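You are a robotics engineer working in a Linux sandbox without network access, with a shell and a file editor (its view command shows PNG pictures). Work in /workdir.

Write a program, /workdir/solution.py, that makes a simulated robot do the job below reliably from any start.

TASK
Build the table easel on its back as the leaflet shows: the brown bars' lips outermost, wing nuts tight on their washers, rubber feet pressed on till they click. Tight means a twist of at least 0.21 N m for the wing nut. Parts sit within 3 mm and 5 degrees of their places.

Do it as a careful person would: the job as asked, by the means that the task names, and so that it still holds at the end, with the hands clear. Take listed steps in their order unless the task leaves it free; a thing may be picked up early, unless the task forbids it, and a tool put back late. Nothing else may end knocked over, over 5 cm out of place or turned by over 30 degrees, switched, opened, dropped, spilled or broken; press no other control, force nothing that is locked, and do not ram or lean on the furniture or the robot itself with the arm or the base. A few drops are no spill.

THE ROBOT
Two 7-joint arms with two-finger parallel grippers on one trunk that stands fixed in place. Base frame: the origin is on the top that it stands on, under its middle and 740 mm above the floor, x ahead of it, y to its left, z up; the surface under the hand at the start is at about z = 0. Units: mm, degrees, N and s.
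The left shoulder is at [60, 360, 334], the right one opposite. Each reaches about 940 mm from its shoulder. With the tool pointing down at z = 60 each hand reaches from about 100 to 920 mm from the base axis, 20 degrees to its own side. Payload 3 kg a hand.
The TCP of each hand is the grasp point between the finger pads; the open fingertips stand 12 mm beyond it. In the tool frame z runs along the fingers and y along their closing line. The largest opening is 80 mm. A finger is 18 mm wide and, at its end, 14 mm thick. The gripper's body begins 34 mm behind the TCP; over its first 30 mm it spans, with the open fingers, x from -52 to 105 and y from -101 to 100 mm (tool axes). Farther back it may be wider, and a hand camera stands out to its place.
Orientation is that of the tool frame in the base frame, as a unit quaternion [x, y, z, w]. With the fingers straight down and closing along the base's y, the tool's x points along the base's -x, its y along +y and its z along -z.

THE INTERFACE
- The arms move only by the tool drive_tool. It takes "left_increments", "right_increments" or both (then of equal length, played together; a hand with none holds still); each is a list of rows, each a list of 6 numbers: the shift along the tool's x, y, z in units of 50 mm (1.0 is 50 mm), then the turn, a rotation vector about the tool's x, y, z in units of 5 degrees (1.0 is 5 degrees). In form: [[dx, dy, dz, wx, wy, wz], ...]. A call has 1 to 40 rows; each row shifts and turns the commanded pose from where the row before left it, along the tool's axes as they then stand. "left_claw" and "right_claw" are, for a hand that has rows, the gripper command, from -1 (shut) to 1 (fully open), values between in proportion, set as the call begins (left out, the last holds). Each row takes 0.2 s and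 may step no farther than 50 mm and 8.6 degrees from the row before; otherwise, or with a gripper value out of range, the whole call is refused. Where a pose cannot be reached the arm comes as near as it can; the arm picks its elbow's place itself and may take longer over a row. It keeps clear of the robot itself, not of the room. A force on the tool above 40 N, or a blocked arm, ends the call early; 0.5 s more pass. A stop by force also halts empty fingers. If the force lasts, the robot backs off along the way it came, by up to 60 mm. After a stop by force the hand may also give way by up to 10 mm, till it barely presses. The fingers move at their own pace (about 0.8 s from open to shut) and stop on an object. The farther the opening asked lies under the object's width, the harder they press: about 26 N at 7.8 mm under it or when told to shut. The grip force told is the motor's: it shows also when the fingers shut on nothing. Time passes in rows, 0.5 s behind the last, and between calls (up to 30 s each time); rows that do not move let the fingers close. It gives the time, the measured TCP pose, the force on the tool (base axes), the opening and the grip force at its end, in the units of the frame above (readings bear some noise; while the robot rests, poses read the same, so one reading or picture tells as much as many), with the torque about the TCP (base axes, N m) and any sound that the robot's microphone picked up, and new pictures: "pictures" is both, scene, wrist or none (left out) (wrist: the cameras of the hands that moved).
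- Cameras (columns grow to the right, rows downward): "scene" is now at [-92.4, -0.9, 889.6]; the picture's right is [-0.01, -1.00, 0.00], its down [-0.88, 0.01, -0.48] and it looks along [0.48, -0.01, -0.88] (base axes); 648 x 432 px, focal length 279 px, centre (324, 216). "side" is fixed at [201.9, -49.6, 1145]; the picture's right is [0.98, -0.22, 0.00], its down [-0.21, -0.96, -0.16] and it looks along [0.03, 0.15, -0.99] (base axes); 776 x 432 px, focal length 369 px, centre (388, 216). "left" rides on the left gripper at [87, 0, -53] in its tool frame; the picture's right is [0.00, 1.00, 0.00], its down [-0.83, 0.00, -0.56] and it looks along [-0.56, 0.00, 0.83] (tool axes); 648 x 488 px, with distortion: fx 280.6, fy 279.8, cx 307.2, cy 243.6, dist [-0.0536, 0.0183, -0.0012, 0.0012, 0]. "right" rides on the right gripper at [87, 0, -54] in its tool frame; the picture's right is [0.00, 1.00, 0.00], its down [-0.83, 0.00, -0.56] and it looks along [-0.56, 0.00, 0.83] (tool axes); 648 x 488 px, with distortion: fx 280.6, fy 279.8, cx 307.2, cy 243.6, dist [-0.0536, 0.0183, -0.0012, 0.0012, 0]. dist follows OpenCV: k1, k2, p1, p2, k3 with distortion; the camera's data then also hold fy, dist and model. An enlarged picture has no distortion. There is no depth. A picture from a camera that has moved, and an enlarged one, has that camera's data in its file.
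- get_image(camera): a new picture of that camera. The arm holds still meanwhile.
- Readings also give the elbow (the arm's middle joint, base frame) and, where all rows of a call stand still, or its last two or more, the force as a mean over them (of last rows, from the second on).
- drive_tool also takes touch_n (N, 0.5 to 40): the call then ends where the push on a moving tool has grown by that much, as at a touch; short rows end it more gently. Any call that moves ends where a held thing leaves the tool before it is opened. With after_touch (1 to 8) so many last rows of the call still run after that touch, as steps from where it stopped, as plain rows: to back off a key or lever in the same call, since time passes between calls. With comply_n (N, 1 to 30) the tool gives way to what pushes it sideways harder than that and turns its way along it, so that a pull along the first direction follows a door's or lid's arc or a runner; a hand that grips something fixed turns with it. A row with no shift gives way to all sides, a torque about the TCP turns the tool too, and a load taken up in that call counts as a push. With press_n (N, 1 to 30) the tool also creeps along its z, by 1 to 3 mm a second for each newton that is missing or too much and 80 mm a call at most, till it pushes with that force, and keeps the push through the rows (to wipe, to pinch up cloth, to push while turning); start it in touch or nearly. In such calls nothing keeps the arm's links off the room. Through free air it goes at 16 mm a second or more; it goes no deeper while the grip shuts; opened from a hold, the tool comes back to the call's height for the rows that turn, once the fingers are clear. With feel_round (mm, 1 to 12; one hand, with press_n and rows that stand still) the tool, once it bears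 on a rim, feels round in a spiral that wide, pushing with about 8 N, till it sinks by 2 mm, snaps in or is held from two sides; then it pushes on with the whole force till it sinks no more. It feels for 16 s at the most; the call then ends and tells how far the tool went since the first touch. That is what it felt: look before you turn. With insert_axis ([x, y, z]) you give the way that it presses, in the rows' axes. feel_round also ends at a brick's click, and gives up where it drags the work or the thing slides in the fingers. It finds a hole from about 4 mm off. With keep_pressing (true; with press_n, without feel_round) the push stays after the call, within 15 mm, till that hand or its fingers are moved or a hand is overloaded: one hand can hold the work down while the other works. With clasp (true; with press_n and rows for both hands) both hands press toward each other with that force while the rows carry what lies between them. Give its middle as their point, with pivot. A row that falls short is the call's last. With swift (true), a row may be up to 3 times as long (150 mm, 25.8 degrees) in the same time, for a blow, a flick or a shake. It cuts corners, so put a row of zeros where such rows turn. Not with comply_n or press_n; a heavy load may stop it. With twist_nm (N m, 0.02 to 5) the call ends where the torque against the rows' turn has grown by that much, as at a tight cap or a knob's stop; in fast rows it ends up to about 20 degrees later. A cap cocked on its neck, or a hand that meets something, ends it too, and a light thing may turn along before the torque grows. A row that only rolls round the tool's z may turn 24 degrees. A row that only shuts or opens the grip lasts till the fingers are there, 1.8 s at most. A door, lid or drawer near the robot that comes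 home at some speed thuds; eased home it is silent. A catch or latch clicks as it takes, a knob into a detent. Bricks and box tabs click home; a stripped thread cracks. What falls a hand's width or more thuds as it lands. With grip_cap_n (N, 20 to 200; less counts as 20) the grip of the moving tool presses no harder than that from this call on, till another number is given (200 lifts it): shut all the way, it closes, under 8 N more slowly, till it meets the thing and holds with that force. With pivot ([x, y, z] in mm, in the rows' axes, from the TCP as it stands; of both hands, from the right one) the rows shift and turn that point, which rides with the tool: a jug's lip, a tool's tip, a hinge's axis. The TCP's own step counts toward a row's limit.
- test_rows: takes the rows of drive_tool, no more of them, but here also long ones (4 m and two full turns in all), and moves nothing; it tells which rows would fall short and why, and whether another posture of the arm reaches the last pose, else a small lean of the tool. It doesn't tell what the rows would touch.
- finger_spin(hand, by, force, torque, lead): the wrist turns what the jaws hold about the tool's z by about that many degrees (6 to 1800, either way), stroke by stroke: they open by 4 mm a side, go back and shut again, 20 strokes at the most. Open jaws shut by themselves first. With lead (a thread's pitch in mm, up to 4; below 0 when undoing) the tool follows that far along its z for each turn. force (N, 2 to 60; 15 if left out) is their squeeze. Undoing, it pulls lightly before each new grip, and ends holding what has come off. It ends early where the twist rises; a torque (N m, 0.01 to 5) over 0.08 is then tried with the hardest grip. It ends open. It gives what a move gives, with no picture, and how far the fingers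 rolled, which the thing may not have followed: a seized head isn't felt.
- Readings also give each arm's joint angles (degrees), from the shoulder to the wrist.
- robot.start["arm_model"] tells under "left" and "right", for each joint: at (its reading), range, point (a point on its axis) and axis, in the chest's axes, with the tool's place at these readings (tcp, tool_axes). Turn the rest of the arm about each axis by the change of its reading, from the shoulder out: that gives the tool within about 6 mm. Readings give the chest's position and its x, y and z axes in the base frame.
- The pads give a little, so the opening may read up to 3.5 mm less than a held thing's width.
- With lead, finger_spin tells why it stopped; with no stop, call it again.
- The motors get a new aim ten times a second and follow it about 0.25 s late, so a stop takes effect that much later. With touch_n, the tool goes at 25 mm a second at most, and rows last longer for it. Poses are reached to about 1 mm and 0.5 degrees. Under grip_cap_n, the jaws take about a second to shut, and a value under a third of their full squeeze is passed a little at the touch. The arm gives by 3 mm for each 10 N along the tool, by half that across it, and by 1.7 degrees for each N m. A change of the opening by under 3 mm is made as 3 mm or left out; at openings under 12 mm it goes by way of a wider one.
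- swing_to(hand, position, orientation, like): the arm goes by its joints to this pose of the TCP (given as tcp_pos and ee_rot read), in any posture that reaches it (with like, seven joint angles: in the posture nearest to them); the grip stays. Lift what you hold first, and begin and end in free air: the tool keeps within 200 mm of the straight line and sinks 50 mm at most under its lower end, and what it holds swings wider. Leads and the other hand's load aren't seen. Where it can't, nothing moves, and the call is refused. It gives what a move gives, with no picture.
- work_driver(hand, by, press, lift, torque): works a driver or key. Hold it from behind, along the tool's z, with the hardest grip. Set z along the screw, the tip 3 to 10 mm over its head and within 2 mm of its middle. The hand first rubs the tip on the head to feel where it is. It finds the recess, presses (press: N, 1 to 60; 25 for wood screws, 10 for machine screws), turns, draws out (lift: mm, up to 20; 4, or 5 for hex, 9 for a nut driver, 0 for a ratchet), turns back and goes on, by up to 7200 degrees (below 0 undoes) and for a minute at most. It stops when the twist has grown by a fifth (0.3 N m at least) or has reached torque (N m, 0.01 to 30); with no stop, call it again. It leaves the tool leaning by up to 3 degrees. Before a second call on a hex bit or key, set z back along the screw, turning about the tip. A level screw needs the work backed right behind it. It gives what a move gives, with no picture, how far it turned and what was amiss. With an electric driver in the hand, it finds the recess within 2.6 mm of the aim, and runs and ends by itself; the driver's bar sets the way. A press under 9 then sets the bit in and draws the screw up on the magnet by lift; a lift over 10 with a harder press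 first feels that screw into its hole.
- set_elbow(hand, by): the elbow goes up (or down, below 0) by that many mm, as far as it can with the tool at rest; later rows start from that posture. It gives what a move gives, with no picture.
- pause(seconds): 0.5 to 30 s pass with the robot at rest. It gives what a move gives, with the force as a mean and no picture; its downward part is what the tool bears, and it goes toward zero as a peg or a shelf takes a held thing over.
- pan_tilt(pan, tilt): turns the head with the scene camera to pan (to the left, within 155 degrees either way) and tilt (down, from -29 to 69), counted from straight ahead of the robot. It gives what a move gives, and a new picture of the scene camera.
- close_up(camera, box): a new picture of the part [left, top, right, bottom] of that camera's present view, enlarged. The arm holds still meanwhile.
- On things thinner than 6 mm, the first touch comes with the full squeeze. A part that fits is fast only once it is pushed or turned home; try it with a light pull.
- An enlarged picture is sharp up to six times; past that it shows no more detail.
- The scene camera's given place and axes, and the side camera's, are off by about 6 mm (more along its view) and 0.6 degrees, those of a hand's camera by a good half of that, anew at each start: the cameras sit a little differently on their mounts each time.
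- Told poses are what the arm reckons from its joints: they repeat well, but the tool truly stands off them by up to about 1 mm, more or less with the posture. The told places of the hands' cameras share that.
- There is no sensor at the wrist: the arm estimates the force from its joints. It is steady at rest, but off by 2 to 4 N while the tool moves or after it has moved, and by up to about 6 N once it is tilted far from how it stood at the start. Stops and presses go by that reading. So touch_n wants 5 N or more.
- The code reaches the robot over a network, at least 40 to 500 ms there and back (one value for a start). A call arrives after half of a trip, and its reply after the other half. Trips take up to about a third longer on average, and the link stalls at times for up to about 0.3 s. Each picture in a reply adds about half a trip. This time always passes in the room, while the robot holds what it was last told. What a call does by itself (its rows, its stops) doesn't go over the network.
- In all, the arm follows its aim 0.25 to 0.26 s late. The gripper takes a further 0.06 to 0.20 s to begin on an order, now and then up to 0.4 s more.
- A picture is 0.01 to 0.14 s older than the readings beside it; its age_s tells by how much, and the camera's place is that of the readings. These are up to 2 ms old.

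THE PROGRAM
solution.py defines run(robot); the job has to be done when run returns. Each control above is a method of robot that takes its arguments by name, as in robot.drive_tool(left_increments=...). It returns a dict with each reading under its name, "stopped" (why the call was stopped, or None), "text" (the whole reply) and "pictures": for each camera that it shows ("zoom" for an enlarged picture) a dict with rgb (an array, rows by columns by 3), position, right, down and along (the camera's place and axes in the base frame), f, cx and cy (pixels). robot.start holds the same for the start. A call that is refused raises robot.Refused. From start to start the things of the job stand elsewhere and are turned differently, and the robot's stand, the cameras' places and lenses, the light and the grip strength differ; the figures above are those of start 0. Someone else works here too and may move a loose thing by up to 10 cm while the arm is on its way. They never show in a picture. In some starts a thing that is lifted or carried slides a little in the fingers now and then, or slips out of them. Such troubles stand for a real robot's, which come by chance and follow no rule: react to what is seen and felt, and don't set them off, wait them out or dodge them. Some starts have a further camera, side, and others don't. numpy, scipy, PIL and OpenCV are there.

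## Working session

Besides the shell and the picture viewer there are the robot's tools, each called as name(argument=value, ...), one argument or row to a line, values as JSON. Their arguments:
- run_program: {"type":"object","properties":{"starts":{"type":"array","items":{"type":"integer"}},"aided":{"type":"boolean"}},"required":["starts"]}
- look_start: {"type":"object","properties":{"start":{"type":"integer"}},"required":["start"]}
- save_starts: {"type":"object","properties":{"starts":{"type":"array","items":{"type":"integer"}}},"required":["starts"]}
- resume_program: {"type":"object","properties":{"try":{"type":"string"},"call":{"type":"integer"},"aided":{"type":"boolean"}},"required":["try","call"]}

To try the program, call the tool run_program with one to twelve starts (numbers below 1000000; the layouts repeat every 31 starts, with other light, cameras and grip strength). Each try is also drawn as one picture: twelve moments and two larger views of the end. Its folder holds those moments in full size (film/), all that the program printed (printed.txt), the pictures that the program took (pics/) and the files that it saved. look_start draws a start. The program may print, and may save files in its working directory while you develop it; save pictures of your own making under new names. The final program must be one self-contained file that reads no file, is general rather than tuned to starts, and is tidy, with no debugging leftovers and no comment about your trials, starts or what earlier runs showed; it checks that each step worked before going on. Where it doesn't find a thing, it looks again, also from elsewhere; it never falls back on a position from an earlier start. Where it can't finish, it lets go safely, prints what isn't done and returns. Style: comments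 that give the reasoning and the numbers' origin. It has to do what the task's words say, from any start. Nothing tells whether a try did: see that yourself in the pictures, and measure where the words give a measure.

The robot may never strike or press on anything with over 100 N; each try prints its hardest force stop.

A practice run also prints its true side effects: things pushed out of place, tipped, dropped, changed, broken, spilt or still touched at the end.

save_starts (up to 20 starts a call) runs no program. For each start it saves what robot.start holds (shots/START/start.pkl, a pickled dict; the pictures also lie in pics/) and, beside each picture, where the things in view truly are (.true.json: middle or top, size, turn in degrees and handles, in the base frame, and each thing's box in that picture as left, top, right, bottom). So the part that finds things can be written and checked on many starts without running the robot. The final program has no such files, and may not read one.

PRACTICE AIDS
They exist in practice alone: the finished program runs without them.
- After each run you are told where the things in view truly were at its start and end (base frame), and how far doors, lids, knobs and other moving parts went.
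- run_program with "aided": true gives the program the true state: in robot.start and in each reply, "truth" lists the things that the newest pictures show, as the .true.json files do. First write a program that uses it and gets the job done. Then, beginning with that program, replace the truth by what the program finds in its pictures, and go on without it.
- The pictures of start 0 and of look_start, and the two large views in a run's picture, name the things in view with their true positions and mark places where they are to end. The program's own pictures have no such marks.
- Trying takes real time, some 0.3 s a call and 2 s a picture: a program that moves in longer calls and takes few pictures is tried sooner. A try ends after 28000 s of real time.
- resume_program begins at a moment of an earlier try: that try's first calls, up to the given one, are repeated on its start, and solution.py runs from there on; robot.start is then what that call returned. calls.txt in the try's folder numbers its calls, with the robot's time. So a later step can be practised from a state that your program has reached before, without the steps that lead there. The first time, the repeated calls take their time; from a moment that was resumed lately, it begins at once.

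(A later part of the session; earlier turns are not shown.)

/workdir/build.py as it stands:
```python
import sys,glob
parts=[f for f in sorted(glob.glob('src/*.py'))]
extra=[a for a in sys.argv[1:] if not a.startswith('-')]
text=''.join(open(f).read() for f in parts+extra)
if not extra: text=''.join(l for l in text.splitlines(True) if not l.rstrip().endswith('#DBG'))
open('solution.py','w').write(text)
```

run_program(
  starts=[1000,1001,1002,1003,1004,1005,1006,1007,1008,1009,1010,1011],
)

```text
start 1000: the program ran to its end; ended at 1668 s after 1038 calls; force stops 0; side effects: none; picture: runs/042_start1000/film.png
truly, at the start (base frame, mm): easel back frame middle [222.0, 148.0, 25.0], turned 58.0 degrees; easel leg middle [400.0, 372.0, 6.0], turned 4.0 degrees; easel leg middle [386.0, 423.0, 6.0], turned 0.0 degrees; easel mast middle [428.0, 505.0, 6.0], turned 163.0 degrees; canvas ledge middle [416.0, -204.0, 16.0], turned -88.0 degrees; top clamp bar middle [476.0, -239.0, 12.0], turned -98.0 degrees; easel washer middle [226.0, -202.0, 18.0], turned 101.0 degrees; easel washer middle [236.0, -253.0, 18.0], turned 101.0 degrees; easel washer middle [246.0, -305.0, 18.0], turned 101.0 degrees; easel washer middle [256.0, -356.0, 18.0], turned 101.0 degrees; wing nut middle [356.0, -112.0, 9.0], turned 73.0 degrees; wing nut middle [446.0, -380.0, 9.0], turned 84.0 degrees; wing nut middle [295.0, -380.0, 11.0], turned 118.0 degrees; wing nut middle [231.0, -91.0, 9.0], turned 66.0 degrees; rubber foot middle [664.0, -189.0, 10.0], turned 43.0 degrees; rubber foot middle [531.0, -170.0, 10.0], turned 47.0 degrees
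truly, at the end (base frame, mm): easel back frame middle [300.0, 0.0, 25.0], turned 90.0 degrees; easel leg middle [238.0, -24.0, 20.0], turned -25.0 degrees; easel leg middle [360.0, -25.0, 20.0], turned 0.0 degrees; easel mast middle [299.0, 37.0, 20.0], turned 90.0 degrees; canvas ledge middle [299.0, -87.0, 42.0], turned 0.0 degrees; top clamp bar middle [300.0, 87.0, 38.0], turned 0.0 degrees; easel washer middle [224.0, -87.0, 39.0], turned 90.0 degrees; easel washer middle [374.0, -87.0, 39.0], turned -150.0 degrees; easel washer middle [263.0, 88.0, 39.0], turned 113.0 degrees; wing nut middle [224.0, -87.0, 48.0], turned -84.0 degrees; wing nut middle [263.0, 88.0, 48.0], turned -77.0 degrees; wing nut middle [337.0, 88.0, 48.0], turned 87.0 degrees; wing nut middle [374.0, -87.0, 48.0], turned -122.0 degrees; rubber foot middle [387.0, -151.0, 20.0], turned -168.0 degrees; rubber foot middle [211.0, -150.0, 20.0], turned 168.0 degrees; black paint pan middle [303.0, 609.0, 6.0], turned -92.0 degrees

start 1001: the program ran to its end; ended at 2095 s after 1352 calls; force stops 1, the hardest at 40 N; side effects: none; picture: runs/042_start1001/film.png
truly, at the start (base frame, mm): easel back frame middle [224.0, 160.0, 25.0], turned 33.0 degrees; easel leg middle [410.0, 412.0, 6.0], turned 5.0 degrees; easel leg middle [377.0, 471.0, 6.0], turned 6.0 degrees; easel mast middle [383.0, 563.0, 6.0], turned -12.0 degrees; canvas ledge middle [393.0, -177.0, 16.0], turned -89.0 degrees; top clamp bar middle [511.0, -240.0, 12.0], turned -69.0 degrees; easel washer middle [241.0, -135.0, 18.0], turned 87.0 degrees; easel washer middle [239.0, -187.0, 18.0], turned 87.0 degrees; easel washer middle [237.0, -239.0, 18.0], turned 87.0 degrees;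 easel washer middle [234.0, -291.0, 18.0], turned 87.0 degrees; wing nut middle [340.0, -146.0, 18.0], turned -111.0 degrees; wing nut middle [155.0, -81.0, 9.0], turned 55.0 degrees; wing nut middle [110.0, -149.0, 9.0], turned 123.0 degrees; wing nut middle [289.0, -47.0, 9.0], turned -73.0 degrees; rubber foot middle [448.0, -248.0, 10.0], turned 68.0 degrees; rubber foot middle [157.0, -168.0, 10.0], turned 177.0 degrees
truly, at the end (base frame, mm): easel back frame middle [275.0, 79.0, 25.0], turned 90.0 degrees; easel leg middle [213.0, 54.0, 20.0], turned -134.0 degrees; easel leg middle [337.0, 54.0, 20.0], turned -174.0 degrees; easel mast middle [275.0, 115.0, 20.0], turned 90.0 degrees; canvas ledge middle [276.0, -9.0, 42.0], turned 0.0 degrees; top clamp bar middle [276.0, 166.0, 38.0], turned -1.0 degrees; easel washer middle [200.0, -9.0, 39.0], turned 90.0 degrees; easel washer middle [351.0, -9.0, 39.0], turned 90.0 degrees; easel washer middle [239.0, 166.0, 39.0], turned 59.0 degrees; easel washer middle [312.0, 166.0, 39.0], turned -91.0 degrees; wing nut middle [312.0, 166.0, 48.0], turned -94.0 degrees; wing nut middle [350.0, -9.0, 48.0], turned -91.0 degrees; wing nut middle [200.0, -9.0, 48.0], turned 104.0 degrees; wing nut middle [238.0, 166.0, 48.0], turned 81.0 degrees; rubber foot middle [363.0, -72.0, 20.0], turned -168.0 degrees; rubber foot middle [186.0, -73.0, 20.0], turned 168.0 degrees

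start 1002: the program ran to its end; ended at 2067 s after 1270 calls; force stops 0; side effects: none; picture: runs/042_start1002/film.png
truly, at the start (base frame, mm): easel back frame middle [236.0, 155.0, 25.0], turned 84.0 degrees; easel leg middle [324.0, 330.0, 6.0], turned 4.0 degrees; easel leg middle [336.0, 378.0, 6.0], turned 3.0 degrees; easel mast middle [352.0, 464.0, 6.0], turned -164.0 degrees; canvas ledge middle [409.0, -249.0, 16.0], turned 96.0 degrees; top clamp bar middle [205.0, -114.0, 12.0], turned -9.0 degrees; easel washer middle [237.0, -189.0, 18.0], turned 94.0 degrees; easel washer middle [240.0, -241.0, 18.0], turned 94.0 degrees; easel washer middle [244.0, -293.0, 18.0], turned 94.0 degrees; easel washer middle [247.0, -345.0, 18.0], turned 94.0 degrees; wing nut middle [339.0, -248.0, 18.0], turned 63.0 degrees; wing nut middle [168.0, -398.0, 9.0], turned 141.0 degrees; wing nut middle [353.0, -61.0, 9.0], turned 24.0 degrees; wing nut middle [346.0, -411.0, 9.0], turned -117.0 degrees; rubber foot middle [481.0, -294.0, 10.0], turned -31.0 degrees; rubber foot middle [519.0, -254.0, 10.0], turned 5.0 degrees
truly, at the end (base frame, mm): easel back frame middle [225.0, -40.0, 25.0], turned -150.0 degrees; easel leg middle [277.0, -81.0, 20.0], turned 96.0 degrees; easel leg middle [216.0, 26.0, 20.0], turned 109.0 degrees; easel mast middle [193.0, -59.0, 20.0], turned -150.0 degrees; canvas ledge middle [301.0, 4.0, 42.0], turned 120.0 degrees; top clamp bar middle [149.0, -83.0, 38.0], turned 119.0 degrees; easel washer middle [338.0, -61.0, 39.0], turned -150.0 degrees; easel washer middle [264.0, 69.0, 39.0], turned -30.0 degrees; easel washer middle [168.0, -116.0, 39.0], turned -119.0 degrees; easel washer middle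 [132.0, -52.0, 39.0], turned 8.0 degrees; wing nut middle [131.0, -52.0, 48.0], turned -154.0 degrees; wing nut middle [168.0, -116.0, 48.0], turned -137.0 degrees; wing nut middle [339.0, -61.0, 48.0], turned -144.0 degrees; wing nut middle [263.0, 69.0, 48.0], turned -135.0 degrees; rubber foot middle [400.0, -42.0, 20.0], turned -72.0 degrees; rubber foot middle [312.0, 112.0, 20.0], turned -48.0 degrees

start 1003: the program ran to its end; ended at 1639 s after 1005 calls; force stops 0; side effects: none; picture: runs/042_start1003/film.png
truly, at the start (base frame, mm): easel back frame middle [293.0, -427.0, 25.0], turned -20.0 degrees; easel leg middle [442.0, -206.0, 6.0], turned 5.0 degrees; easel leg middle [345.0, -153.0, 6.0], turned 5.0 degrees; easel mast middle [464.0, -33.0, 6.0], turned 152.0 degrees; canvas ledge middle [416.0, -793.0, 16.0], turned -97.0 degrees; top clamp bar middle [549.0, -790.0, 12.0], turned -115.0 degrees; easel washer middle [228.0, -709.0, 18.0], turned 92.0 degrees; easel washer middle [230.0, -761.0, 18.0], turned 92.0 degrees; easel washer middle [232.0, -813.0, 18.0], turned 92.0 degrees; easel washer middle [235.0, -865.0, 18.0], turned 92.0 degrees; wing nut middle [372.0, -619.0, 9.0], turned 84.0 degrees; wing nut middle [81.0, -574.0, 9.0], turned 123.0 degrees; wing nut middle [327.0, -903.0, 5.0], turned 174.0 degrees; wing nut middle [185.0, -973.0, 9.0], turned 156.0 degrees; rubber foot middle [132.0, -662.0, 10.0], turned -69.0 degrees; rubber foot middle [162.0, -813.0, 10.0], turned -4.0 degrees
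truly, at the end (base frame, mm): easel back frame middle [252.0, -79.0, 25.0], turned 179.0 degrees; easel leg middle [278.0, -18.0, 20.0], turned 88.0 degrees; easel leg middle [276.0, -141.0, 20.0], turned -77.0 degrees; easel mast middle [214.0, -79.0, 20.0], turned 179.0 degrees; canvas ledge middle [339.0, -80.0, 42.0], turned 89.0 degrees; top clamp bar middle [164.0, -77.0, 38.0], turned 89.0 degrees; easel washer middle [338.0, -156.0, 39.0], turned 179.0 degrees; easel washer middle [340.0, -5.0, 39.0], turned 180.0 degrees; easel washer middle [163.0, -115.0, 39.0], turned 179.0 degrees; easel washer middle [165.0, -40.0, 39.0], turned 0.0 degrees; wing nut middle [338.0, -156.0, 48.0], turned 7.0 degrees; wing nut middle [341.0, -6.0, 48.0], turned -179.0 degrees; wing nut middle [165.0, -41.0, 48.0], turned 180.0 degrees; wing nut middle [164.0, -115.0, 48.0], turned -178.0 degrees; rubber foot middle [402.0, -170.0, 20.0], turned -103.0 degrees; rubber foot middle [405.0, 8.0, 20.0], turned -79.0 degrees

start 1004: the program ran to its end; ended at 1975 s after 1073 calls; force stops 0; side effects: none; picture: runs/042_start1004/film.png
truly, at the start (base frame, mm): easel back frame middle [256.0, 44.0, 25.0], turned 177.0 degrees; easel leg middle [226.0, 232.0, 6.0], turned 24.0 degrees; easel leg middle [271.0, 339.0, 6.0], turned 1.0 degrees; easel mast middle [336.0, 449.0, 6.0], turned 20.0 degrees; canvas ledge middle [408.0, -254.0, 16.0], turned -101.0 degrees; top clamp bar middle [618.0, -295.0, 12.0], turned -16.0 degrees; easel washer middle [217.0, -142.0, 18.0], turned 96.0 degrees; easel washer middle [223.0, -194.0, 18.0], turned 96.0 degrees; easel washer middle [228.0, -246.0, 18.0], turned 96.0 degrees; easel washer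 middle [234.0, -297.0, 18.0], turned 96.0 degrees; wing nut middle [308.0, -233.0, 18.0], turned 153.0 degrees; wing nut middle [260.0, -98.0, 9.0], turned 28.0 degrees; wing nut middle [138.0, -86.0, 9.0], turned 132.0 degrees; wing nut middle [286.0, -430.0, 9.0], turned 98.0 degrees; rubber foot middle [517.0, -309.0, 10.0], turned -129.0 degrees; rubber foot middle [415.0, -20.0, 10.0], turned 34.0 degrees
truly, at the end (base frame, mm): easel back frame middle [424.0, -362.0, 25.0], turned 90.0 degrees; easel leg middle [363.0, -387.0, 20.0], turned 160.0 degrees; easel leg middle [486.0, -387.0, 20.0], turned 179.0 degrees; easel mast middle [425.0, -325.0, 20.0], turned 90.0 degrees; canvas ledge middle [424.0, -449.0, 42.0], turned 0.0 degrees; top clamp bar middle [425.0, -274.0, 38.0], turned 0.0 degrees; easel washer middle [349.0, -449.0, 39.0], turned 88.0 degrees; easel washer middle [498.0, -450.0, 39.0], turned 87.0 degrees; easel washer middle [388.0, -274.0, 39.0], turned -116.0 degrees; easel washer middle [462.0, -275.0, 39.0], turned -86.0 degrees; wing nut middle [499.0, -450.0, 48.0], turned -82.0 degrees; wing nut middle [462.0, -275.0, 48.0], turned 95.0 degrees; wing nut middle [349.0, -449.0, 48.0], turned -86.0 degrees; wing nut middle [388.0, -274.0, 48.0], turned -73.0 degrees; rubber foot middle [335.0, -513.0, 20.0], turned -12.0 degrees; rubber foot middle [512.0, -513.0, 20.0], turned 12.0 degrees

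start 1005: the program ran to its end; ended at 1719 s after 989 calls; force stops 0; side effects: none; picture: runs/042_start1005/film.png
truly, at the start (base frame, mm): easel back frame middle [327.0, -255.0, 25.0], turned -90.0 degrees; easel leg middle [300.0, -10.0, 6.0], turned 1.0 degrees; easel leg middle [429.0, 93.0, 6.0], turned -13.0 degrees; easel mast middle [304.0, -97.0, 6.0], turned -176.0 degrees; canvas ledge middle [551.0, -655.0, 16.0], turned 90.0 degrees; top clamp bar middle [450.0, -656.0, 12.0], turned -73.0 degrees; easel washer middle [279.0, -464.0, 18.0], turned 85.0 degrees; easel washer middle [274.0, -516.0, 18.0], turned 85.0 degrees; easel washer middle [270.0, -567.0, 18.0], turned 85.0 degrees; easel washer middle [266.0, -619.0, 18.0], turned 85.0 degrees; wing nut middle [345.0, -568.0, 18.0], turned -146.0 degrees; wing nut middle [402.0, -405.0, 9.0], turned 21.0 degrees; wing nut middle [434.0, -457.0, 9.0], turned -36.0 degrees; wing nut middle [175.0, -471.0, 9.0], turned 101.0 degrees; rubber foot middle [208.0, -292.0, 10.0], turned 72.0 degrees; rubber foot middle [173.0, -715.0, 10.0], turned 165.0 degrees
truly, at the end (base frame, mm): easel back frame middle [275.0, 1.0, 25.0], turned -180.0 degrees; easel leg middle [299.0, 62.0, 20.0], turned 93.0 degrees; easel leg middle [301.0, -61.0, 20.0], turned 72.0 degrees; easel mast middle [237.0, 0.0, 20.0], turned -179.0 degrees; canvas ledge middle [362.0, 2.0, 42.0], turned 90.0 degrees; top clamp bar middle [187.0, 0.0, 38.0], turned 90.0 degrees; easel washer middle [363.0, -74.0, 39.0], turned -1.0 degrees; easel washer middle [362.0, 76.0, 39.0], turned -30.0 degrees; easel washer middle [187.0, -36.0, 39.0], turned -177.0 degrees; easel washer middle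 [187.0, 37.0, 39.0], turned -177.0 degrees; wing nut middle [187.0, -37.0, 48.0], turned -174.0 degrees; wing nut middle [362.0, -74.0, 48.0], turned 3.0 degrees; wing nut middle [362.0, 76.0, 48.0], turned -159.0 degrees; wing nut middle [187.0, 37.0, 48.0], turned 18.0 degrees; rubber foot middle [427.0, -88.0, 20.0], turned -102.0 degrees; rubber foot middle [426.0, 91.0, 20.0], turned 103.0 degrees

start 1006: the program ran to its end; ended at 1821 s after 1095 calls; force stops 0; side effects: none; picture: runs/042_start1006/film.png
truly, at the start (base frame, mm): easel back frame middle [221.0, 85.0, 25.0], turned 81.0 degrees; easel leg middle [468.0, 316.0, 6.0], turned -1.0 degrees; easel leg middle [354.0, 365.0, 6.0], turned 3.0 degrees; easel mast middle [291.0, 423.0, 6.0], turned -10.0 degrees; canvas ledge middle [51.0, -182.0, 16.0], turned -88.0 degrees; top clamp bar middle [543.0, -268.0, 12.0], turned 9.0 degrees; easel washer middle [267.0, -199.0, 18.0], turned 97.0 degrees; easel washer middle [274.0, -250.0, 18.0], turned 97.0 degrees; easel washer middle [280.0, -302.0, 18.0], turned 97.0 degrees; easel washer middle [287.0, -354.0, 18.0], turned 97.0 degrees; wing nut middle [401.0, -353.0, 18.0], turned 21.0 degrees; wing nut middle [412.0, -266.0, 5.0], turned 82.0 degrees; wing nut middle [443.0, -223.0, 9.0], turned 94.0 degrees; wing nut middle [322.0, -77.0, 9.0], turned -167.0 degrees; rubber foot middle [317.0, -124.0, 10.0], turned -57.0 degrees; rubber foot middle [184.0, -155.0, 10.0], turned 25.0 degrees
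truly, at the end (base frame, mm): easel back frame middle [225.0, 119.0, 25.0], turned 89.0 degrees; easel leg middle [163.0, 95.0, 20.0], turned -142.0 degrees; easel leg middle [285.0, 94.0, 20.0], turned -16.0 degrees; easel mast middle [226.0, 157.0, 20.0], turned 90.0 degrees; canvas ledge middle [224.0, 32.0, 42.0], turned -1.0 degrees; top clamp bar middle [226.0, 207.0, 38.0], turned -1.0 degrees; easel washer middle [149.0, 33.0, 39.0], turned 88.0 degrees; easel washer middle [299.0, 31.0, 39.0], turned -121.0 degrees; easel washer middle [190.0, 208.0, 39.0], turned 90.0 degrees; easel washer middle [263.0, 206.0, 39.0], turned 90.0 degrees; wing nut middle [189.0, 207.0, 48.0], turned 90.0 degrees; wing nut middle [263.0, 206.0, 48.0], turned 87.0 degrees; wing nut middle [299.0, 31.0, 48.0], turned -77.0 degrees; wing nut middle [149.0, 33.0, 48.0], turned -78.0 degrees; rubber foot middle [311.0, -33.0, 20.0], turned 11.0 degrees; rubber foot middle [134.0, -31.0, 20.0], turned -13.0 degrees

start 1007: the program ran to its end; ended at 1899 s after 1043 calls; force stops 0; side effects: none; picture: runs/042_start1007/film.png
truly, at the start (base frame, mm): easel back frame middle [232.0, 93.0, 25.0], turned -92.0 degrees; easel leg middle [286.0, 378.0, 6.0], turned -6.0 degrees; easel leg middle [410.0, 473.0, 6.0], turned -3.0 degrees; easel mast middle [274.0, 590.0, 6.0], turned 176.0 degrees; canvas ledge middle [410.0, -160.0, 16.0], turned -88.0 degrees; top clamp bar middle [472.0, -178.0, 12.0], turned 97.0 degrees; easel washer middle [242.0, -92.0, 18.0], turned 90.0 degrees; easel washer middle [242.0, -144.0, 18.0], turned 90.0 degrees; easel washer middle [242.0, -196.0, 18.0], turned 90.0 degrees; easel washer middle [242.0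, -248.0, 18.0], turned 90.0 degrees; wing nut middle [358.0, 125.0, 9.0], turned 41.0 degrees; wing nut middle [127.0, -150.0, 9.0], turned -167.0 degrees; wing nut middle [87.0, -44.0, 9.0], turned -15.0 degrees; wing nut middle [29.0, -239.0, 9.0], turned 39.0 degrees; rubber foot middle [283.0, -312.0, 10.0], turned -87.0 degrees; rubber foot middle [363.0, -54.0, 8.0], turned 162.0 degrees
truly, at the end (base frame, mm): easel back frame middle [452.0, -241.0, 25.0], turned 90.0 degrees; easel leg middle [390.0, -265.0, 20.0], turned -35.0 degrees; easel leg middle [513.0, -266.0, 20.0], turned -180.0 degrees; easel mast middle [452.0, -204.0, 20.0], turned 90.0 degrees; canvas ledge middle [451.0, -329.0, 42.0], turned 0.0 degrees; top clamp bar middle [453.0, -153.0, 38.0], turned -1.0 degrees; easel washer middle [377.0, -329.0, 39.0], turned 120.0 degrees; easel washer middle [527.0, -329.0, 39.0], turned -30.0 degrees; easel washer middle [415.0, -153.0, 39.0], turned -92.0 degrees; easel washer middle [489.0, -154.0, 39.0], turned -120.0 degrees; wing nut middle [377.0, -329.0, 48.0], turned 97.0 degrees; wing nut middle [415.0, -154.0, 48.0], turned 132.0 degrees; wing nut middle [527.0, -329.0, 48.0], turned -130.0 degrees; wing nut middle [489.0, -154.0, 48.0], turned 81.0 degrees; rubber foot middle [539.0, -392.0, 20.0], turned 12.0 degrees; rubber foot middle [362.0, -392.0, 20.0], turned -13.0 degrees

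start 1008: the program ran to its end; ended at 1888 s after 1100 calls; force stops 0; side effects: none; picture: runs/042_start1008/film.png
truly, at the start (base frame, mm): easel back frame middle [337.0, 221.0, 25.0], turned 174.0 degrees; easel leg middle [367.0, 350.0, 6.0], turned 1.0 degrees; easel leg middle [359.0, 408.0, 6.0], turned -6.0 degrees; easel mast middle [395.0, 496.0, 6.0], turned -9.0 degrees; canvas ledge middle [243.0, 7.0, 16.0], turned -149.0 degrees; top clamp bar middle [597.0, -186.0, 12.0], turned -28.0 degrees; easel washer middle [242.0, -142.0, 18.0], turned 90.0 degrees; easel washer middle [242.0, -194.0, 18.0], turned 90.0 degrees; easel washer middle [242.0, -246.0, 18.0], turned 90.0 degrees; easel washer middle [242.0, -298.0, 18.0], turned 90.0 degrees; wing nut middle [408.0, -289.0, 9.0], turned -5.0 degrees; wing nut middle [378.0, -202.0, 5.0], turned -66.0 degrees; wing nut middle [366.0, 9.0, 9.0], turned -100.0 degrees; wing nut middle [172.0, -189.0, 9.0], turned -108.0 degrees; rubber foot middle [423.0, -327.0, 10.0], turned -176.0 degrees; rubber foot middle [492.0, -173.0, 10.0], turned -171.0 degrees
truly, at the end (base frame, mm): easel back frame middle [200.0, 82.0, 25.0], turned 120.0 degrees; easel leg middle [160.0, 31.0, 20.0], turned -167.0 degrees; easel leg middle [266.0, 92.0, 20.0], turned -162.0 degrees; easel mast middle [182.0, 114.0, 20.0], turned 120.0 degrees; canvas ledge middle [245.0, 6.0, 42.0], turned 30.0 degrees; top clamp bar middle [158.0, 158.0, 38.0], turned 29.0 degrees; easel washer middle [179.0, -32.0, 39.0], turned 122.0 degrees; easel washer middle [309.0, 43.0, 39.0], turned 120.0 degrees; easel washer middle [125.0, 140.0, 39.0], turned 121.0 degrees; easel washer middle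 [190.0, 176.0, 39.0], turned -60.0 degrees; wing nut middle [125.0, 140.0, 48.0], turned 133.0 degrees; wing nut middle [189.0, 176.0, 48.0], turned -45.0 degrees; wing nut middle [179.0, -31.0, 48.0], turned 125.0 degrees; wing nut middle [309.0, 43.0, 48.0], turned -50.0 degrees; rubber foot middle [353.0, -5.0, 20.0], turned 42.0 degrees; rubber foot middle [198.0, -93.0, 20.0], turned 17.0 degrees

start 1009: the program ran to its end; ended at 1628 s after 1068 calls; force stops 0; side effects: none; picture: runs/042_start1009/film.png
truly, at the start (base frame, mm): easel back frame middle [268.0, -367.0, 25.0], turned -139.0 degrees; easel leg middle [415.0, -193.0, 6.0], turned 5.0 degrees; easel leg middle [368.0, -114.0, 6.0], turned 10.0 degrees; easel mast middle [337.0, -37.0, 6.0], turned -177.0 degrees; canvas ledge middle [452.0, -792.0, 16.0], turned -69.0 degrees; top clamp bar middle [570.0, -784.0, 12.0], turned 116.0 degrees; easel washer middle [242.0, -692.0, 18.0], turned 90.0 degrees; easel washer middle [242.0, -744.0, 18.0], turned 90.0 degrees; easel washer middle [242.0, -796.0, 18.0], turned 90.0 degrees; easel washer middle [242.0, -848.0, 18.0], turned 90.0 degrees; wing nut middle [342.0, -763.0, 18.0], turned 106.0 degrees; wing nut middle [272.0, -626.0, 9.0], turned -118.0 degrees; wing nut middle [73.0, -854.0, 9.0], turned 101.0 degrees; wing nut middle [291.0, -540.0, 9.0], turned 68.0 degrees; rubber foot middle [435.0, -522.0, 10.0], turned 170.0 degrees; rubber foot middle [107.0, -721.0, 10.0], turned -163.0 degrees
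truly, at the end (base frame, mm): easel back frame middle [301.0, -81.0, 25.0], turned -180.0 degrees; easel leg middle [326.0, -142.0, 20.0], turned -30.0 degrees; easel leg middle [326.0, -19.0, 20.0], turned 95.0 degrees; easel mast middle [264.0, -81.0, 20.0], turned -180.0 degrees; canvas ledge middle [389.0, -80.0, 42.0], turned 90.0 degrees; top clamp bar middle [214.0, -80.0, 38.0], turned 90.0 degrees; easel washer middle [389.0, -156.0, 39.0], turned 0.0 degrees; easel washer middle [388.0, -5.0, 39.0], turned -180.0 degrees; wing nut middle [388.0, -6.0, 48.0], turned -169.0 degrees; wing nut middle [388.0, -156.0, 48.0], turned -170.0 degrees; rubber foot middle [452.0, -169.0, 20.0], turned 78.0 degrees; rubber foot middle [453.0, 8.0, 20.0], turned 102.0 degrees; easel leaflet middle [580.0, -456.0, 133.0], turned -90.0 degrees; palette leaflet middle [529.0, 380.0, 133.0], turned -90.0 degrees; fittings board middle [290.0, -770.0, 9.0], turned -90.0 degrees; watercolour palette middle [295.0, 380.0, 15.0], turned -90.0 degrees

start 1010: the program ran to its end; ended at 2170 s after 1325 calls; force stops 0; side effects: none; picture: runs/042_start1010/film.png
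truly, at the start (base frame, mm): easel back frame middle [269.0, -374.0, 25.0], turned -175.0 degrees; easel leg middle [305.0, -176.0, 6.0], turned 6.0 degrees; easel leg middle [422.0, -118.0, 6.0], turned -2.0 degrees; easel mast middle [297.0, -28.0, 6.0], turned 171.0 degrees; canvas ledge middle [410.0, -871.0, 16.0], turned 104.0 degrees; top clamp bar middle [503.0, -748.0, 12.0], turned -58.0 degrees; easel washer middle [238.0, -666.0, 18.0], turned 83.0 degrees; easel washer middle [231.0, -718.0, 18.0], turned 83.0 degrees; easel washer middle [225.0, -770.0, 18.0], turned 83.0 degrees; easel washer middle [218.0, -821.0, 18.0], turned 83.0 degrees; wing nut middle [107.0, -643.0, 9.0], turned 132.0 degrees; wing nut middle [249.0, -913.0, 9.0], turned -92.0 degrees; wing nut middle [330.0, -671.0, 18.0], turned -70.0 degrees; wing nut middle [79.0, -781.0, 9.0], turned 1.0 degrees; rubber foot middle [107.0, -531.0, 10.0], turned 65.0 degrees; rubber foot middle [51.0, -722.0, 10.0], turned -107.0 degrees
truly, at the end (base frame, mm): easel back frame middle [300.0, -82.0, 25.0], turned 179.0 degrees; easel leg middle [324.0, -20.0, 20.0], turned -105.0 degrees; easel leg middle [323.0, -143.0, 20.0], turned -85.0 degrees; easel mast middle [262.0, -81.0, 20.0], turned 180.0 degrees; canvas ledge middle [387.0, -83.0, 42.0], turned 90.0 degrees; top clamp bar middle [213.0, -80.0, 38.0], turned 90.0 degrees; easel washer middle [387.0, -158.0, 39.0], turned 0.0 degrees; easel washer middle [388.0, -8.0, 39.0], turned 179.0 degrees; easel washer middle [212.0, -117.0, 39.0], turned 179.0 degrees; easel washer middle [212.0, -43.0, 39.0], turned 178.0 degrees; wing nut middle [212.0, -118.0, 48.0], turned 61.0 degrees; wing nut middle [386.0, -158.0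, 48.0], turned 4.0 degrees; wing nut middle [388.0, -8.0, 48.0], turned -1.0 degrees; wing nut middle [212.0, -44.0, 48.0], turned -49.0 degrees; rubber foot middle [450.0, -172.0, 20.0], turned -103.0 degrees; rubber foot middle [451.0, 6.0, 20.0], turned 102.0 degrees

start 1011: the program ran to its end; ended at 1796 s after 1102 calls; force stops 0; side effects: none; picture: runs/042_start1011/film.png
truly, at the start (base frame, mm): easel back frame middle [206.0, 189.0, 25.0], turned -14.0 degrees; easel leg middle [306.0, 359.0, 6.0], turned -5.0 degrees; easel leg middle [371.0, 417.0, 6.0], turned 0.0 degrees; easel mast middle [345.0, 512.0, 6.0], turned 19.0 degrees; canvas ledge middle [394.0, -87.0, 16.0], turned -75.0 degrees; top clamp bar middle [472.0, -218.0, 12.0], turned 74.0 degrees; easel washer middle [174.0, -117.0, 18.0], turned 107.0 degrees; easel washer middle [189.0, -166.0, 18.0], turned 107.0 degrees; easel washer middle [205.0, -216.0, 18.0], turned 107.0 degrees; easel washer middle [220.0, -266.0, 18.0], turned 107.0 degrees; wing nut middle [192.0, -375.0, 9.0], turned -65.0 degrees; wing nut middle [384.0, -317.0, 9.0], turned -44.0 degrees; wing nut middle [470.0, -321.0, 9.0], turned 82.0 degrees; wing nut middle [632.0, -174.0, 9.0], turned 132.0 degrees; rubber foot middle [265.0, -75.0, 19.0], turned -141.0 degrees; rubber foot middle [415.0, -273.0, 10.0], turned 6.0 degrees
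truly, at the end (base frame, mm): easel back frame middle [251.0, 118.0, 25.0], turned 90.0 degrees; easel leg middle [190.0, 94.0, 20.0], turned -163.0 degrees; easel leg middle [312.0, 94.0, 20.0], turned -172.0 degrees; easel mast middle [251.0, 155.0, 20.0], turned 90.0 degrees; canvas ledge middle [252.0, 31.0, 42.0], turned 0.0 degrees; top clamp bar middle [251.0, 206.0, 38.0], turned 0.0 degrees; easel washer middle [177.0, 30.0, 39.0], turned 90.0 degrees; easel washer middle [326.0, 31.0, 39.0], turned -89.0 degrees; easel washer middle [213.0, 206.0, 39.0], turned -91.0 degrees; easel washer middle [287.0, 207.0, 39.0], turned -66.0 degrees; wing nut middle [288.0, 206.0, 48.0], turned 86.0 degrees; wing nut middle [177.0, 30.0, 48.0], turned 88.0 degrees; wing nut middle [327.0, 31.0, 48.0], turned 92.0 degrees; wing nut middle [214.0, 206.0, 48.0], turned 84.0 degrees; rubber foot middle [163.0, -33.0, 20.0], turned 168.0 degrees; rubber foot middle [340.0, -32.0, 20.0], turned -168.0 degrees
```

```bash
cd /workdir; python build.py; cmp solution.py sol_clean_a.py; for s in 1000 1001 1002 1003 1004 1005 1006 1007 1008 1009 1010 1011; do echo "== $s"; grep -E "TROUBLE|CRASH|RESULT|END" runs/042_start$s/log.txt | cut -c1-150; done
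```

```text
== 1000
78 137 TROUBLE something was in the fingers' way
579 882 TROUBLE the nut was not where it had been
683 1094 TROUBLE the nut had been moved
692 1110 TROUBLE the nut had been moved
1038 1668 RESULT 19 19 None
1038 1668 END cpu 138
== 1001
439 606 TROUBLE a part slipped out of the fingers
492 660 TROUBLE the washer 1 is off its stud
745 961 TROUBLE no washer is to be seen
1352 2095 RESULT 19 19 None
1352 2095 END cpu 262
== 1002
360 495 TROUBLE the washer had been moved
508 781 TROUBLE the nut was not where it had been
549 832 TROUBLE the washer 2 is off its stud
798 1174 TROUBLE no washer is to be seen
1270 2067 RESULT 19 19 None
1270 2067 END cpu 263
== 1003
261 375 TROUBLE the fingers did not close on the part as they should
1005 1638 RESULT 19 19 None
1005 1638 END cpu 82
== 1004
149 223 TROUBLE a part slipped out of the fingers
661 1172 TROUBLE the nut 3 has slid too far in the fingers
821 1486 TROUBLE a part slipped out of the fingers
1073 1975 RESULT 19 19 None
1073 1975 END cpu 151
== 1005
750 1286 TROUBLE the nut was not where it had been
989 1719 RESULT 19 19 None
989 1719 END cpu 105
== 1006
1095 1821 RESULT 19 19 None
1095 1821 END cpu 283
== 1007
1043 1899 RESULT 19 19 None
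1043 1899 END cpu 132
== 1008
1100 1888 RESULT 19 19 None
1100 1888 END cpu 178
== 1009
157 227 TROUBLE the fingers did not close on the part as they should
1068 1628 RESULT 19 19 None
1068 1628 END cpu 124
== 1010
174 269 TROUBLE something was in the fingers' way
958 1522 TROUBLE no nut is to be seen
1325 2170 RESULT 19 19 None
1325 2170 END cpu 227
== 1011
636 1002 TROUBLE the fingers did not close on the part as they should
936 1540 TROUBLE something was in the fingers' way
1102 1796 RESULT 19 19 None
1102 1796 END cpu 179
```

```bash
cd /workdir; ./lg 042 1001 425 800 170 | grep -vE "calibrate" | head -90; echo; ./lg 042 1002 500 860 170 | head -70
```

```text
427 593 seen ['nut'] [289 -47 9] 15 nut 0.84 0 [289.46 -47.24 -0] 0
431 598 grip 11.9 8.5 15.5 [-0.36 -0.16 0.5]
436 604 in hand nut [1.31 0.06 0.63 -0.18 2.66 -0.74] 0.70
437 604 stud [0.25 0.07] 0.81
438 604 on stud washer 1 [0.06 0.32 0.61 0 0 0] 1.00
438 604 through [0.09 0.34] 0.80
439 606 TROUBLE a part slipped out of the fingers
445 611 locate frame 0.74 [0.68 0.9 -0]
446 611 on stud nut 1 None 0.58
451 616 locate frame 0.72 [1.2 -0.37 0]
454 616 seen ['foot'] [307 658 10] 15 foot 0.49 87 [317.94 660.46 8.05] 176
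455 616 seen ['nut'] [450 350 10] 16 nut 0.75 0 [449.13 350.62 0] 0
462 622 seen ['foot'] [307 659 10] 15 foot 0.62 87 [296.42 658.94 8.05] -7
472 630 seen ['foot'] [306 658 10] 15 foot 0.57 87 [312.51 662.77 8.05] 177
474 630 STEP nut 1
474 630 fetch nut 1 right [153.99 -81.55 8.85] costs 3.6 0.3 0.5
481 645 seen ['nut'] [154 -82 9] 15 nut 0.76 0 [154.97 -81.47 -0] 0
485 650 grip 12.2 8.5 15.5 [0.53 -0.23 -0.3]
490 660 in hand nut [0.11 0.29 0.73 0.38 0.91 0.37] 0.93
491 660 stud [-1.06 -0.46] 0.61
492 660 TROUBLE the washer 1 is off its stud
499 674 locate frame 0.69 [-0.11 -0.01 0]
502 674 seen ['foot'] [307 657 10] 15 foot 0.47 87 [297.54 660.93 8.05] 0
503 674 seen ['nut'] [450 350 10] 16 nut 0.76 0 [449.12 350.66 0] 0
513 683 seen ['foot'] [307 658 10] 15 foot 0.6 87 [296.53 658.86 8.05] -7
528 692 seen ['foot'] [306 658 10] 15 foot 0.56 87 [313.04 662.9 8.05] 177
539 705 set down nut [-0.34 -0.32 -0.1]
543 709 seen ['nut'] [328 -373 9] 15 nut 0.84 0 [328.17 -373.28 -0] 0
543 709 STEP washer 1
552 718 seen ['frame'] [330 279 10] 100 frame 0.76 0 [328.19 279.79 0] 0
563 732 seen ['board'] [285 -214 10] 67 board 0.97 0 [285.1 -215.32 0] 0
564 732 seen ['nut'] [107 -149 10] 17 nut 0.89 0 [108.84 -148.75 0] 0
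565 732 seen ['nut'] [327 -377 10] 16 nut 0.88 0 [326.66 -374.26 0] 0
566 732 seen ['foot'] [156 -168 10] 13 foot 0.95 0 [156.4 -168.6 0] 0
567 732 seen ['foot'] [449 -249 10] 12 foot 0.93 0 [447.49 -248.23 0] 0
568 732 seen ['nut'] [340 -145 10] 16 nut 0.61 0 [339.1 -146.84 9] 0
573 740 seen ['nut'] [340 -141 10] 15 nut 0.64 0 [339.58 -146.96 9] 0
578 745 seen ['nut'] [336 -144 10] 15 nut 0.58 0 [339.32 -146.61 9] 0
587 755 seen ['nut'] [335 -150 10] 15 nut 0.64 0 [338.81 -146.95 9] 0
594 765 seen ['nut'] [450 351 10] 17 nut 0.9 0 [450.43 350.2 0] 0
595 765 seen ['foot'] [303 221 10] 13 foot 0.47 87 [303.5 205.12 8.05] 92
600 771 seen ['foot'] [308 658 10] 14 foot 0.51 87 [314.4 658.36 8.05] -177
603 771 move frame right [300 40 0] -59.99 
610 789 locate frame 0.70 [-2.86 -0.6 -0]
614 793 grip 21.7 18.5 25.5 [-0.27 -0.39 -0.8]
616 795 in hand frame [0.57 -0.25 0 -0.04 -0.38 0.11] 0.89
622 804 set down frame [-0.09 0.93 -0.13]
626 808 locate frame 0.76 [-0.28 1.86 -0]
635 819 seen ['nut'] [451 351 10] 17 nut 0.81 0 [449.4 350.55 0] 0
645 826 seen ['foot'] [306 658 10] 15 foot 0.47 87 [297.74 660.82 8.05] 0
649 826 seen ['foot'] [249 767 10] 15 foot 0.41 0 [234.21 781.5 0] 0
662 842 seen ['nut'] [337 -159 10] 17 nut 0.6 0 [338.68 -147.59 9] 0
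662 842 move frame left [300 80 0] -90.00 
669 874 locate frame 0.70 [-0.32 0.43 0]
673 878 grip 21.7 18.5 25.5 [1.16 0.25 -1.2]
675 880 in hand frame [-0.81 0.1 0.34 -0.26 -0.21 0.37] 0.96
681 888 set down frame [1.24 -0.08 0.25]
685 892 locate frame 0.64 [1.64 -0.73 -0]
694 902 seen ['frame'] [304 72 10] 100 frame 0.79 0 [304.1 78.46 0] 0
706 918 seen ['board'] [285 -214 10] 67 board 0.97 0 [285.01 -215.43 0] 0
707 918 seen ['nut'] [107 -149 10] 17 nut 0.89 0 [108.69 -148.88 0] 0
708 918 seen ['nut'] [327 -377 10] 16 nut 0.87 0 [326.6 -374.51 0] 0
709 918 seen ['foot'] [156 -169 10] 13 foot 0.96 0 [156.31 -168.73 0] 0
710 918 seen ['foot'] [448 -249 10] 13 foot 0.94 0 [447.39 -248.55 0] 0
711 918 seen ['nut'] [340 -147 10] 14 nut 0.6 0 [339.13 -147.02 9] 0
716 926 seen ['nut'] [340 -142 10] 14 nut 0.62 0 [339.34 -147.06 9] 0
721 934 seen ['nut'] [335 -144 10] 15 nut 0.6 0 [339.55 -146.77 9] 0
730 944 seen ['nut'] [337 -147 10] 15 nut 0.62 0 [338.73 -147 9] 0
738 956 seen ['nut'] [451 352 10] 16 nut 0.9 0 [450.72 350.29 0] 0
743 961 seen ['foot'] [308 658 10] 14 foot 0.55 87 [295.82 659.05 8.05] -7
745 961 TROUBLE no washer is to be seen
750 971 locate frame 0.75 [-2 0.84 0]
751 971 on stud washer 1 [0.63 0.12 0.58 0 0 0] 1.00
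751 971 through [0.43 -0.39] 0.85
751 971 STEP nut 1
751 971 fetch nut 1 left [108.69 -148.88 8.85] costs 0.0 0.4 0.1
756 982 seen ['nut'] [109 -149 9] 15 nut 0.86 0 [109.86 -148.97 -0] 0
760 986 grip 12.2 8.5 15.5 [0.54 -0.43 -0.2]
765 996 in hand nut [-0.74 -0.07 0.9 0.29 -2.08 -0.38] 0.73
766 996 stud [-0.46 -0.43] 0.76
767 996 on stud washer 1 [0.62 -0.41 0.52 0 0 0] 1.00
767 996 through [0.57 -0.39] 0.77
772 1003 depth 4.69 4.39 0 0
774 1005 in hand nut [-0.76 0.01 0.75 0.1 -1.18 0.17] 0.75
778 1009 on stud nut 1 [-0.42 0.15 0.79 0 0 0.49] 0.86
778 1009 STEP tightening nut 1
785 1025 locate frame 0.71 [-0.5 -0.81 0]
788 1029 grip 19.2 15 22 [-0.55 -0.49 -0.6]
795 1036 on stud nut 1 [-0.57 -0.67 0.52 0 0 0.63] 0.88

503 776 locate frame 0.85 [0.21 -0.39 0]
503 776 fetch nut 2 left [340.78 -247.37 17.85] costs 0.0 0.2 0.8
508 781 TROUBLE the nut was not where it had been
518 798 seen ['board'] [301 -283 10] 68 board 0.81 0 [300.81 -282.8 0] 0
519 798 seen ['nut'] [357 -287 10] 15 nut 0.59 0 [355.99 -285.71 9] 0
520 798 seen ['foot'] [482 -293 10] 13 foot 0.96 0 [481.03 -293.51 0] 0
526 805 seen ['nut'] [357 -288 10] 15 nut 0.65 0 [355.47 -285.52 9] 0
533 812 seen ['nut'] [354 -282 10] 15 nut 0.6 0 [356.41 -285.43 9] 0
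533 812 STEP nut 2
533 812 fetch nut 2 right [346.96 -410.61 8.85] costs 3.6 0.6 0.3
538 820 seen ['nut'] [347 -411 9] 15 nut 0.79 0 [346.17 -410.82 -0] 0
542 825 grip 11.9 8.5 15.5 [0.13 0.02 -0.1]
547 832 in hand nut [0.54 -0.02 0.99 -0.43 -0.44 -0.86] 0.86
548 832 stud [-0.01 -0.42] 0.87
549 832 TROUBLE the washer 2 is off its stud
556 845 locate frame 0.74 [0 -0.07 0]
558 845 seen ['nut'] [360 -296 10] 16 nut 0.83 0 [354.7 -285.81 9] 0
559 845 seen ['foot'] [311 -62 10] 14 foot 0.53 87 [319.42 -62.47 8.05] -155
572 857 seen ['foot'] [353 -44 10] 15 foot 0.55 87 [346.33 -36.69 8.05] -58
582 874 set down nut [0.12 0.3 0.1]
586 878 seen ['nut'] [346 -481 9] 15 nut 0.82 0 [346.14 -480.69 -0] 0
586 878 STEP washer 2
599 894 seen ['frame'] [267 -34 10] 97 frame 0.8 0 [299.68 -0.06 0] 0
610 908 seen ['board'] [301 -282 10] 67 board 0.86 0 [300 -284.13 0] 0
612 908 seen ['nut'] [360 -287 10] 14 nut 0.54 0 [356.02 -285.7 9] 0
613 908 seen ['foot'] [482 -294 10] 13 foot 0.93 0 [480.88 -293.37 0] 0
614 908 seen ['foot'] [353 -44 10] 13 foot 0.46 87 [343.69 -48.88 8.05] 30
620 918 seen ['nut'] [168 -398 10] 16 nut 0.88 0 [168.64 -397.7 0] 0
621 918 seen ['nut'] [348 -482 10] 16 nut 0.88 0 [347 -481.13 0] 0
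622 918 seen ['nut'] [358 -284 10] 15 nut 0.56 0 [356.56 -285.27 9] 0
632 931 seen ['nut'] [357 -284 10] 16 nut 0.59 0 [356.46 -285.25 9] 0
634 931 seen ['foot'] [521 -254 10] 14 foot 0.95 0 [519.93 -253.88 0] 0
639 938 seen ['nut'] [354 -280 10] 15 nut 0.62 0 [357.3 -285.67 9] 0
655 961 seen ['foot'] [303 559 10] 13 foot 0.47 87 [313.82 560.1 8.05] -178
659 961 move frame right [300 160 0] -59.99 
664 978 locate frame 0.71 [0.41 -0.25 -0]
668 984 grip 21.8 18.5 25.5 [0.3 0.41 -0.1]
670 985 in hand frame [1.21 0.09 0.2 -0.08 -0.15 -0.19] 0.87
678 997 set down frame [0.01 0.86 -0.33]
682 1001 locate frame 0.69 [-0.39 2.1 0]
688 1008 seen ['nut'] [358 -297 10] 16 nut 0.8 0 [355.28 -285.76 9] 0
703 1034 move frame right [300 0 0] -59.99 
708 1071 locate frame 0.70 [-0.14 0.13 0]
712 1076 grip 21.8 18.5 25.5 [0.81 -0.03 0.4]
714 1077 in hand frame [0.69 0.03 0.22 -0.25 0.17 -0.23] 0.94
720 1086 set down frame [0.77 -0.28 -0.29]
724 1090 locate frame 0.69 [0.26 0.59 0]
739 1109 seen ['frame'] [268 -33 10] 97 frame 0.79 0 [300.11 0.56 0] 0
746 1120 seen ['board'] [301 -282 10] 67 board 0.88 0 [300.08 -284.31 0] 0
747 1120 seen ['foot'] [350 -37 10] 15 foot 0.43 87 [344.52 -48.32 8.05] 30
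749 1120 seen ['nut'] [358 -289 10] 15 nut 0.57 0 [356.22 -285.82 9] 0
750 1120 seen ['foot'] [482 -293 10] 13 foot 0.95 0 [481.25 -293.68 0] 0
756 1129 seen ['nut'] [168 -398 10] 16 nut 0.88 0 [168.82 -397.64 0] 0
757 1129 seen ['nut'] [348 -482 10] 16 nut 0.86 0 [347.23 -481.13 0] 0
758 1129 seen ['nut'] [358 -283 10] 15 nut 0.57 0 [356.6 -285.26 9] 0
767 1144 seen ['nut'] [356 -284 10] 16 nut 0.58 0 [356.42 -285.33 9] 0
774 1151 seen ['nut'] [354 -280 10] 15 nut 0.64 0 [357.39 -285.54 9] 0
775 1151 seen ['foot'] [522 -253 10] 12 foot 0.93 0 [520.68 -253.75 0] 0
791 1174 seen ['foot'] [304 559 10] 14 foot 0.54 87 [314.48 559.9 8.05] -178
798 1174 TROUBLE no washer is to be seen
803 1187 locate frame 0.76 [0.33 -0.2 0]
804 1187 on stud washer 2 [0.61 1.09 0.54 0 0 0] 1.00
804 1187 through [0.37 -0.05] 0.91
804 1187 STEP nut 2
804 1187 fetch nut 2 right [347.23 -481.13 8.85] costs 2.0 0.1 0.3
811 1195 seen ['nut'] [347 -481 9] 15 nut 0.85 0 [346.44 -481.06 -0] 0
815 1200 grip 11.6 8.5 15.5 [0.16 -0.24 -0.25]
822 1213 in hand nut [0.02 0.27 0.5 -0.66 0.86 -1.21] 0.88
823 1213 stud [-0.75 -0.82] 0.87
824 1213 on stud washer 2 [0.31 0.2 0.46 0 0 0] 1.00
```

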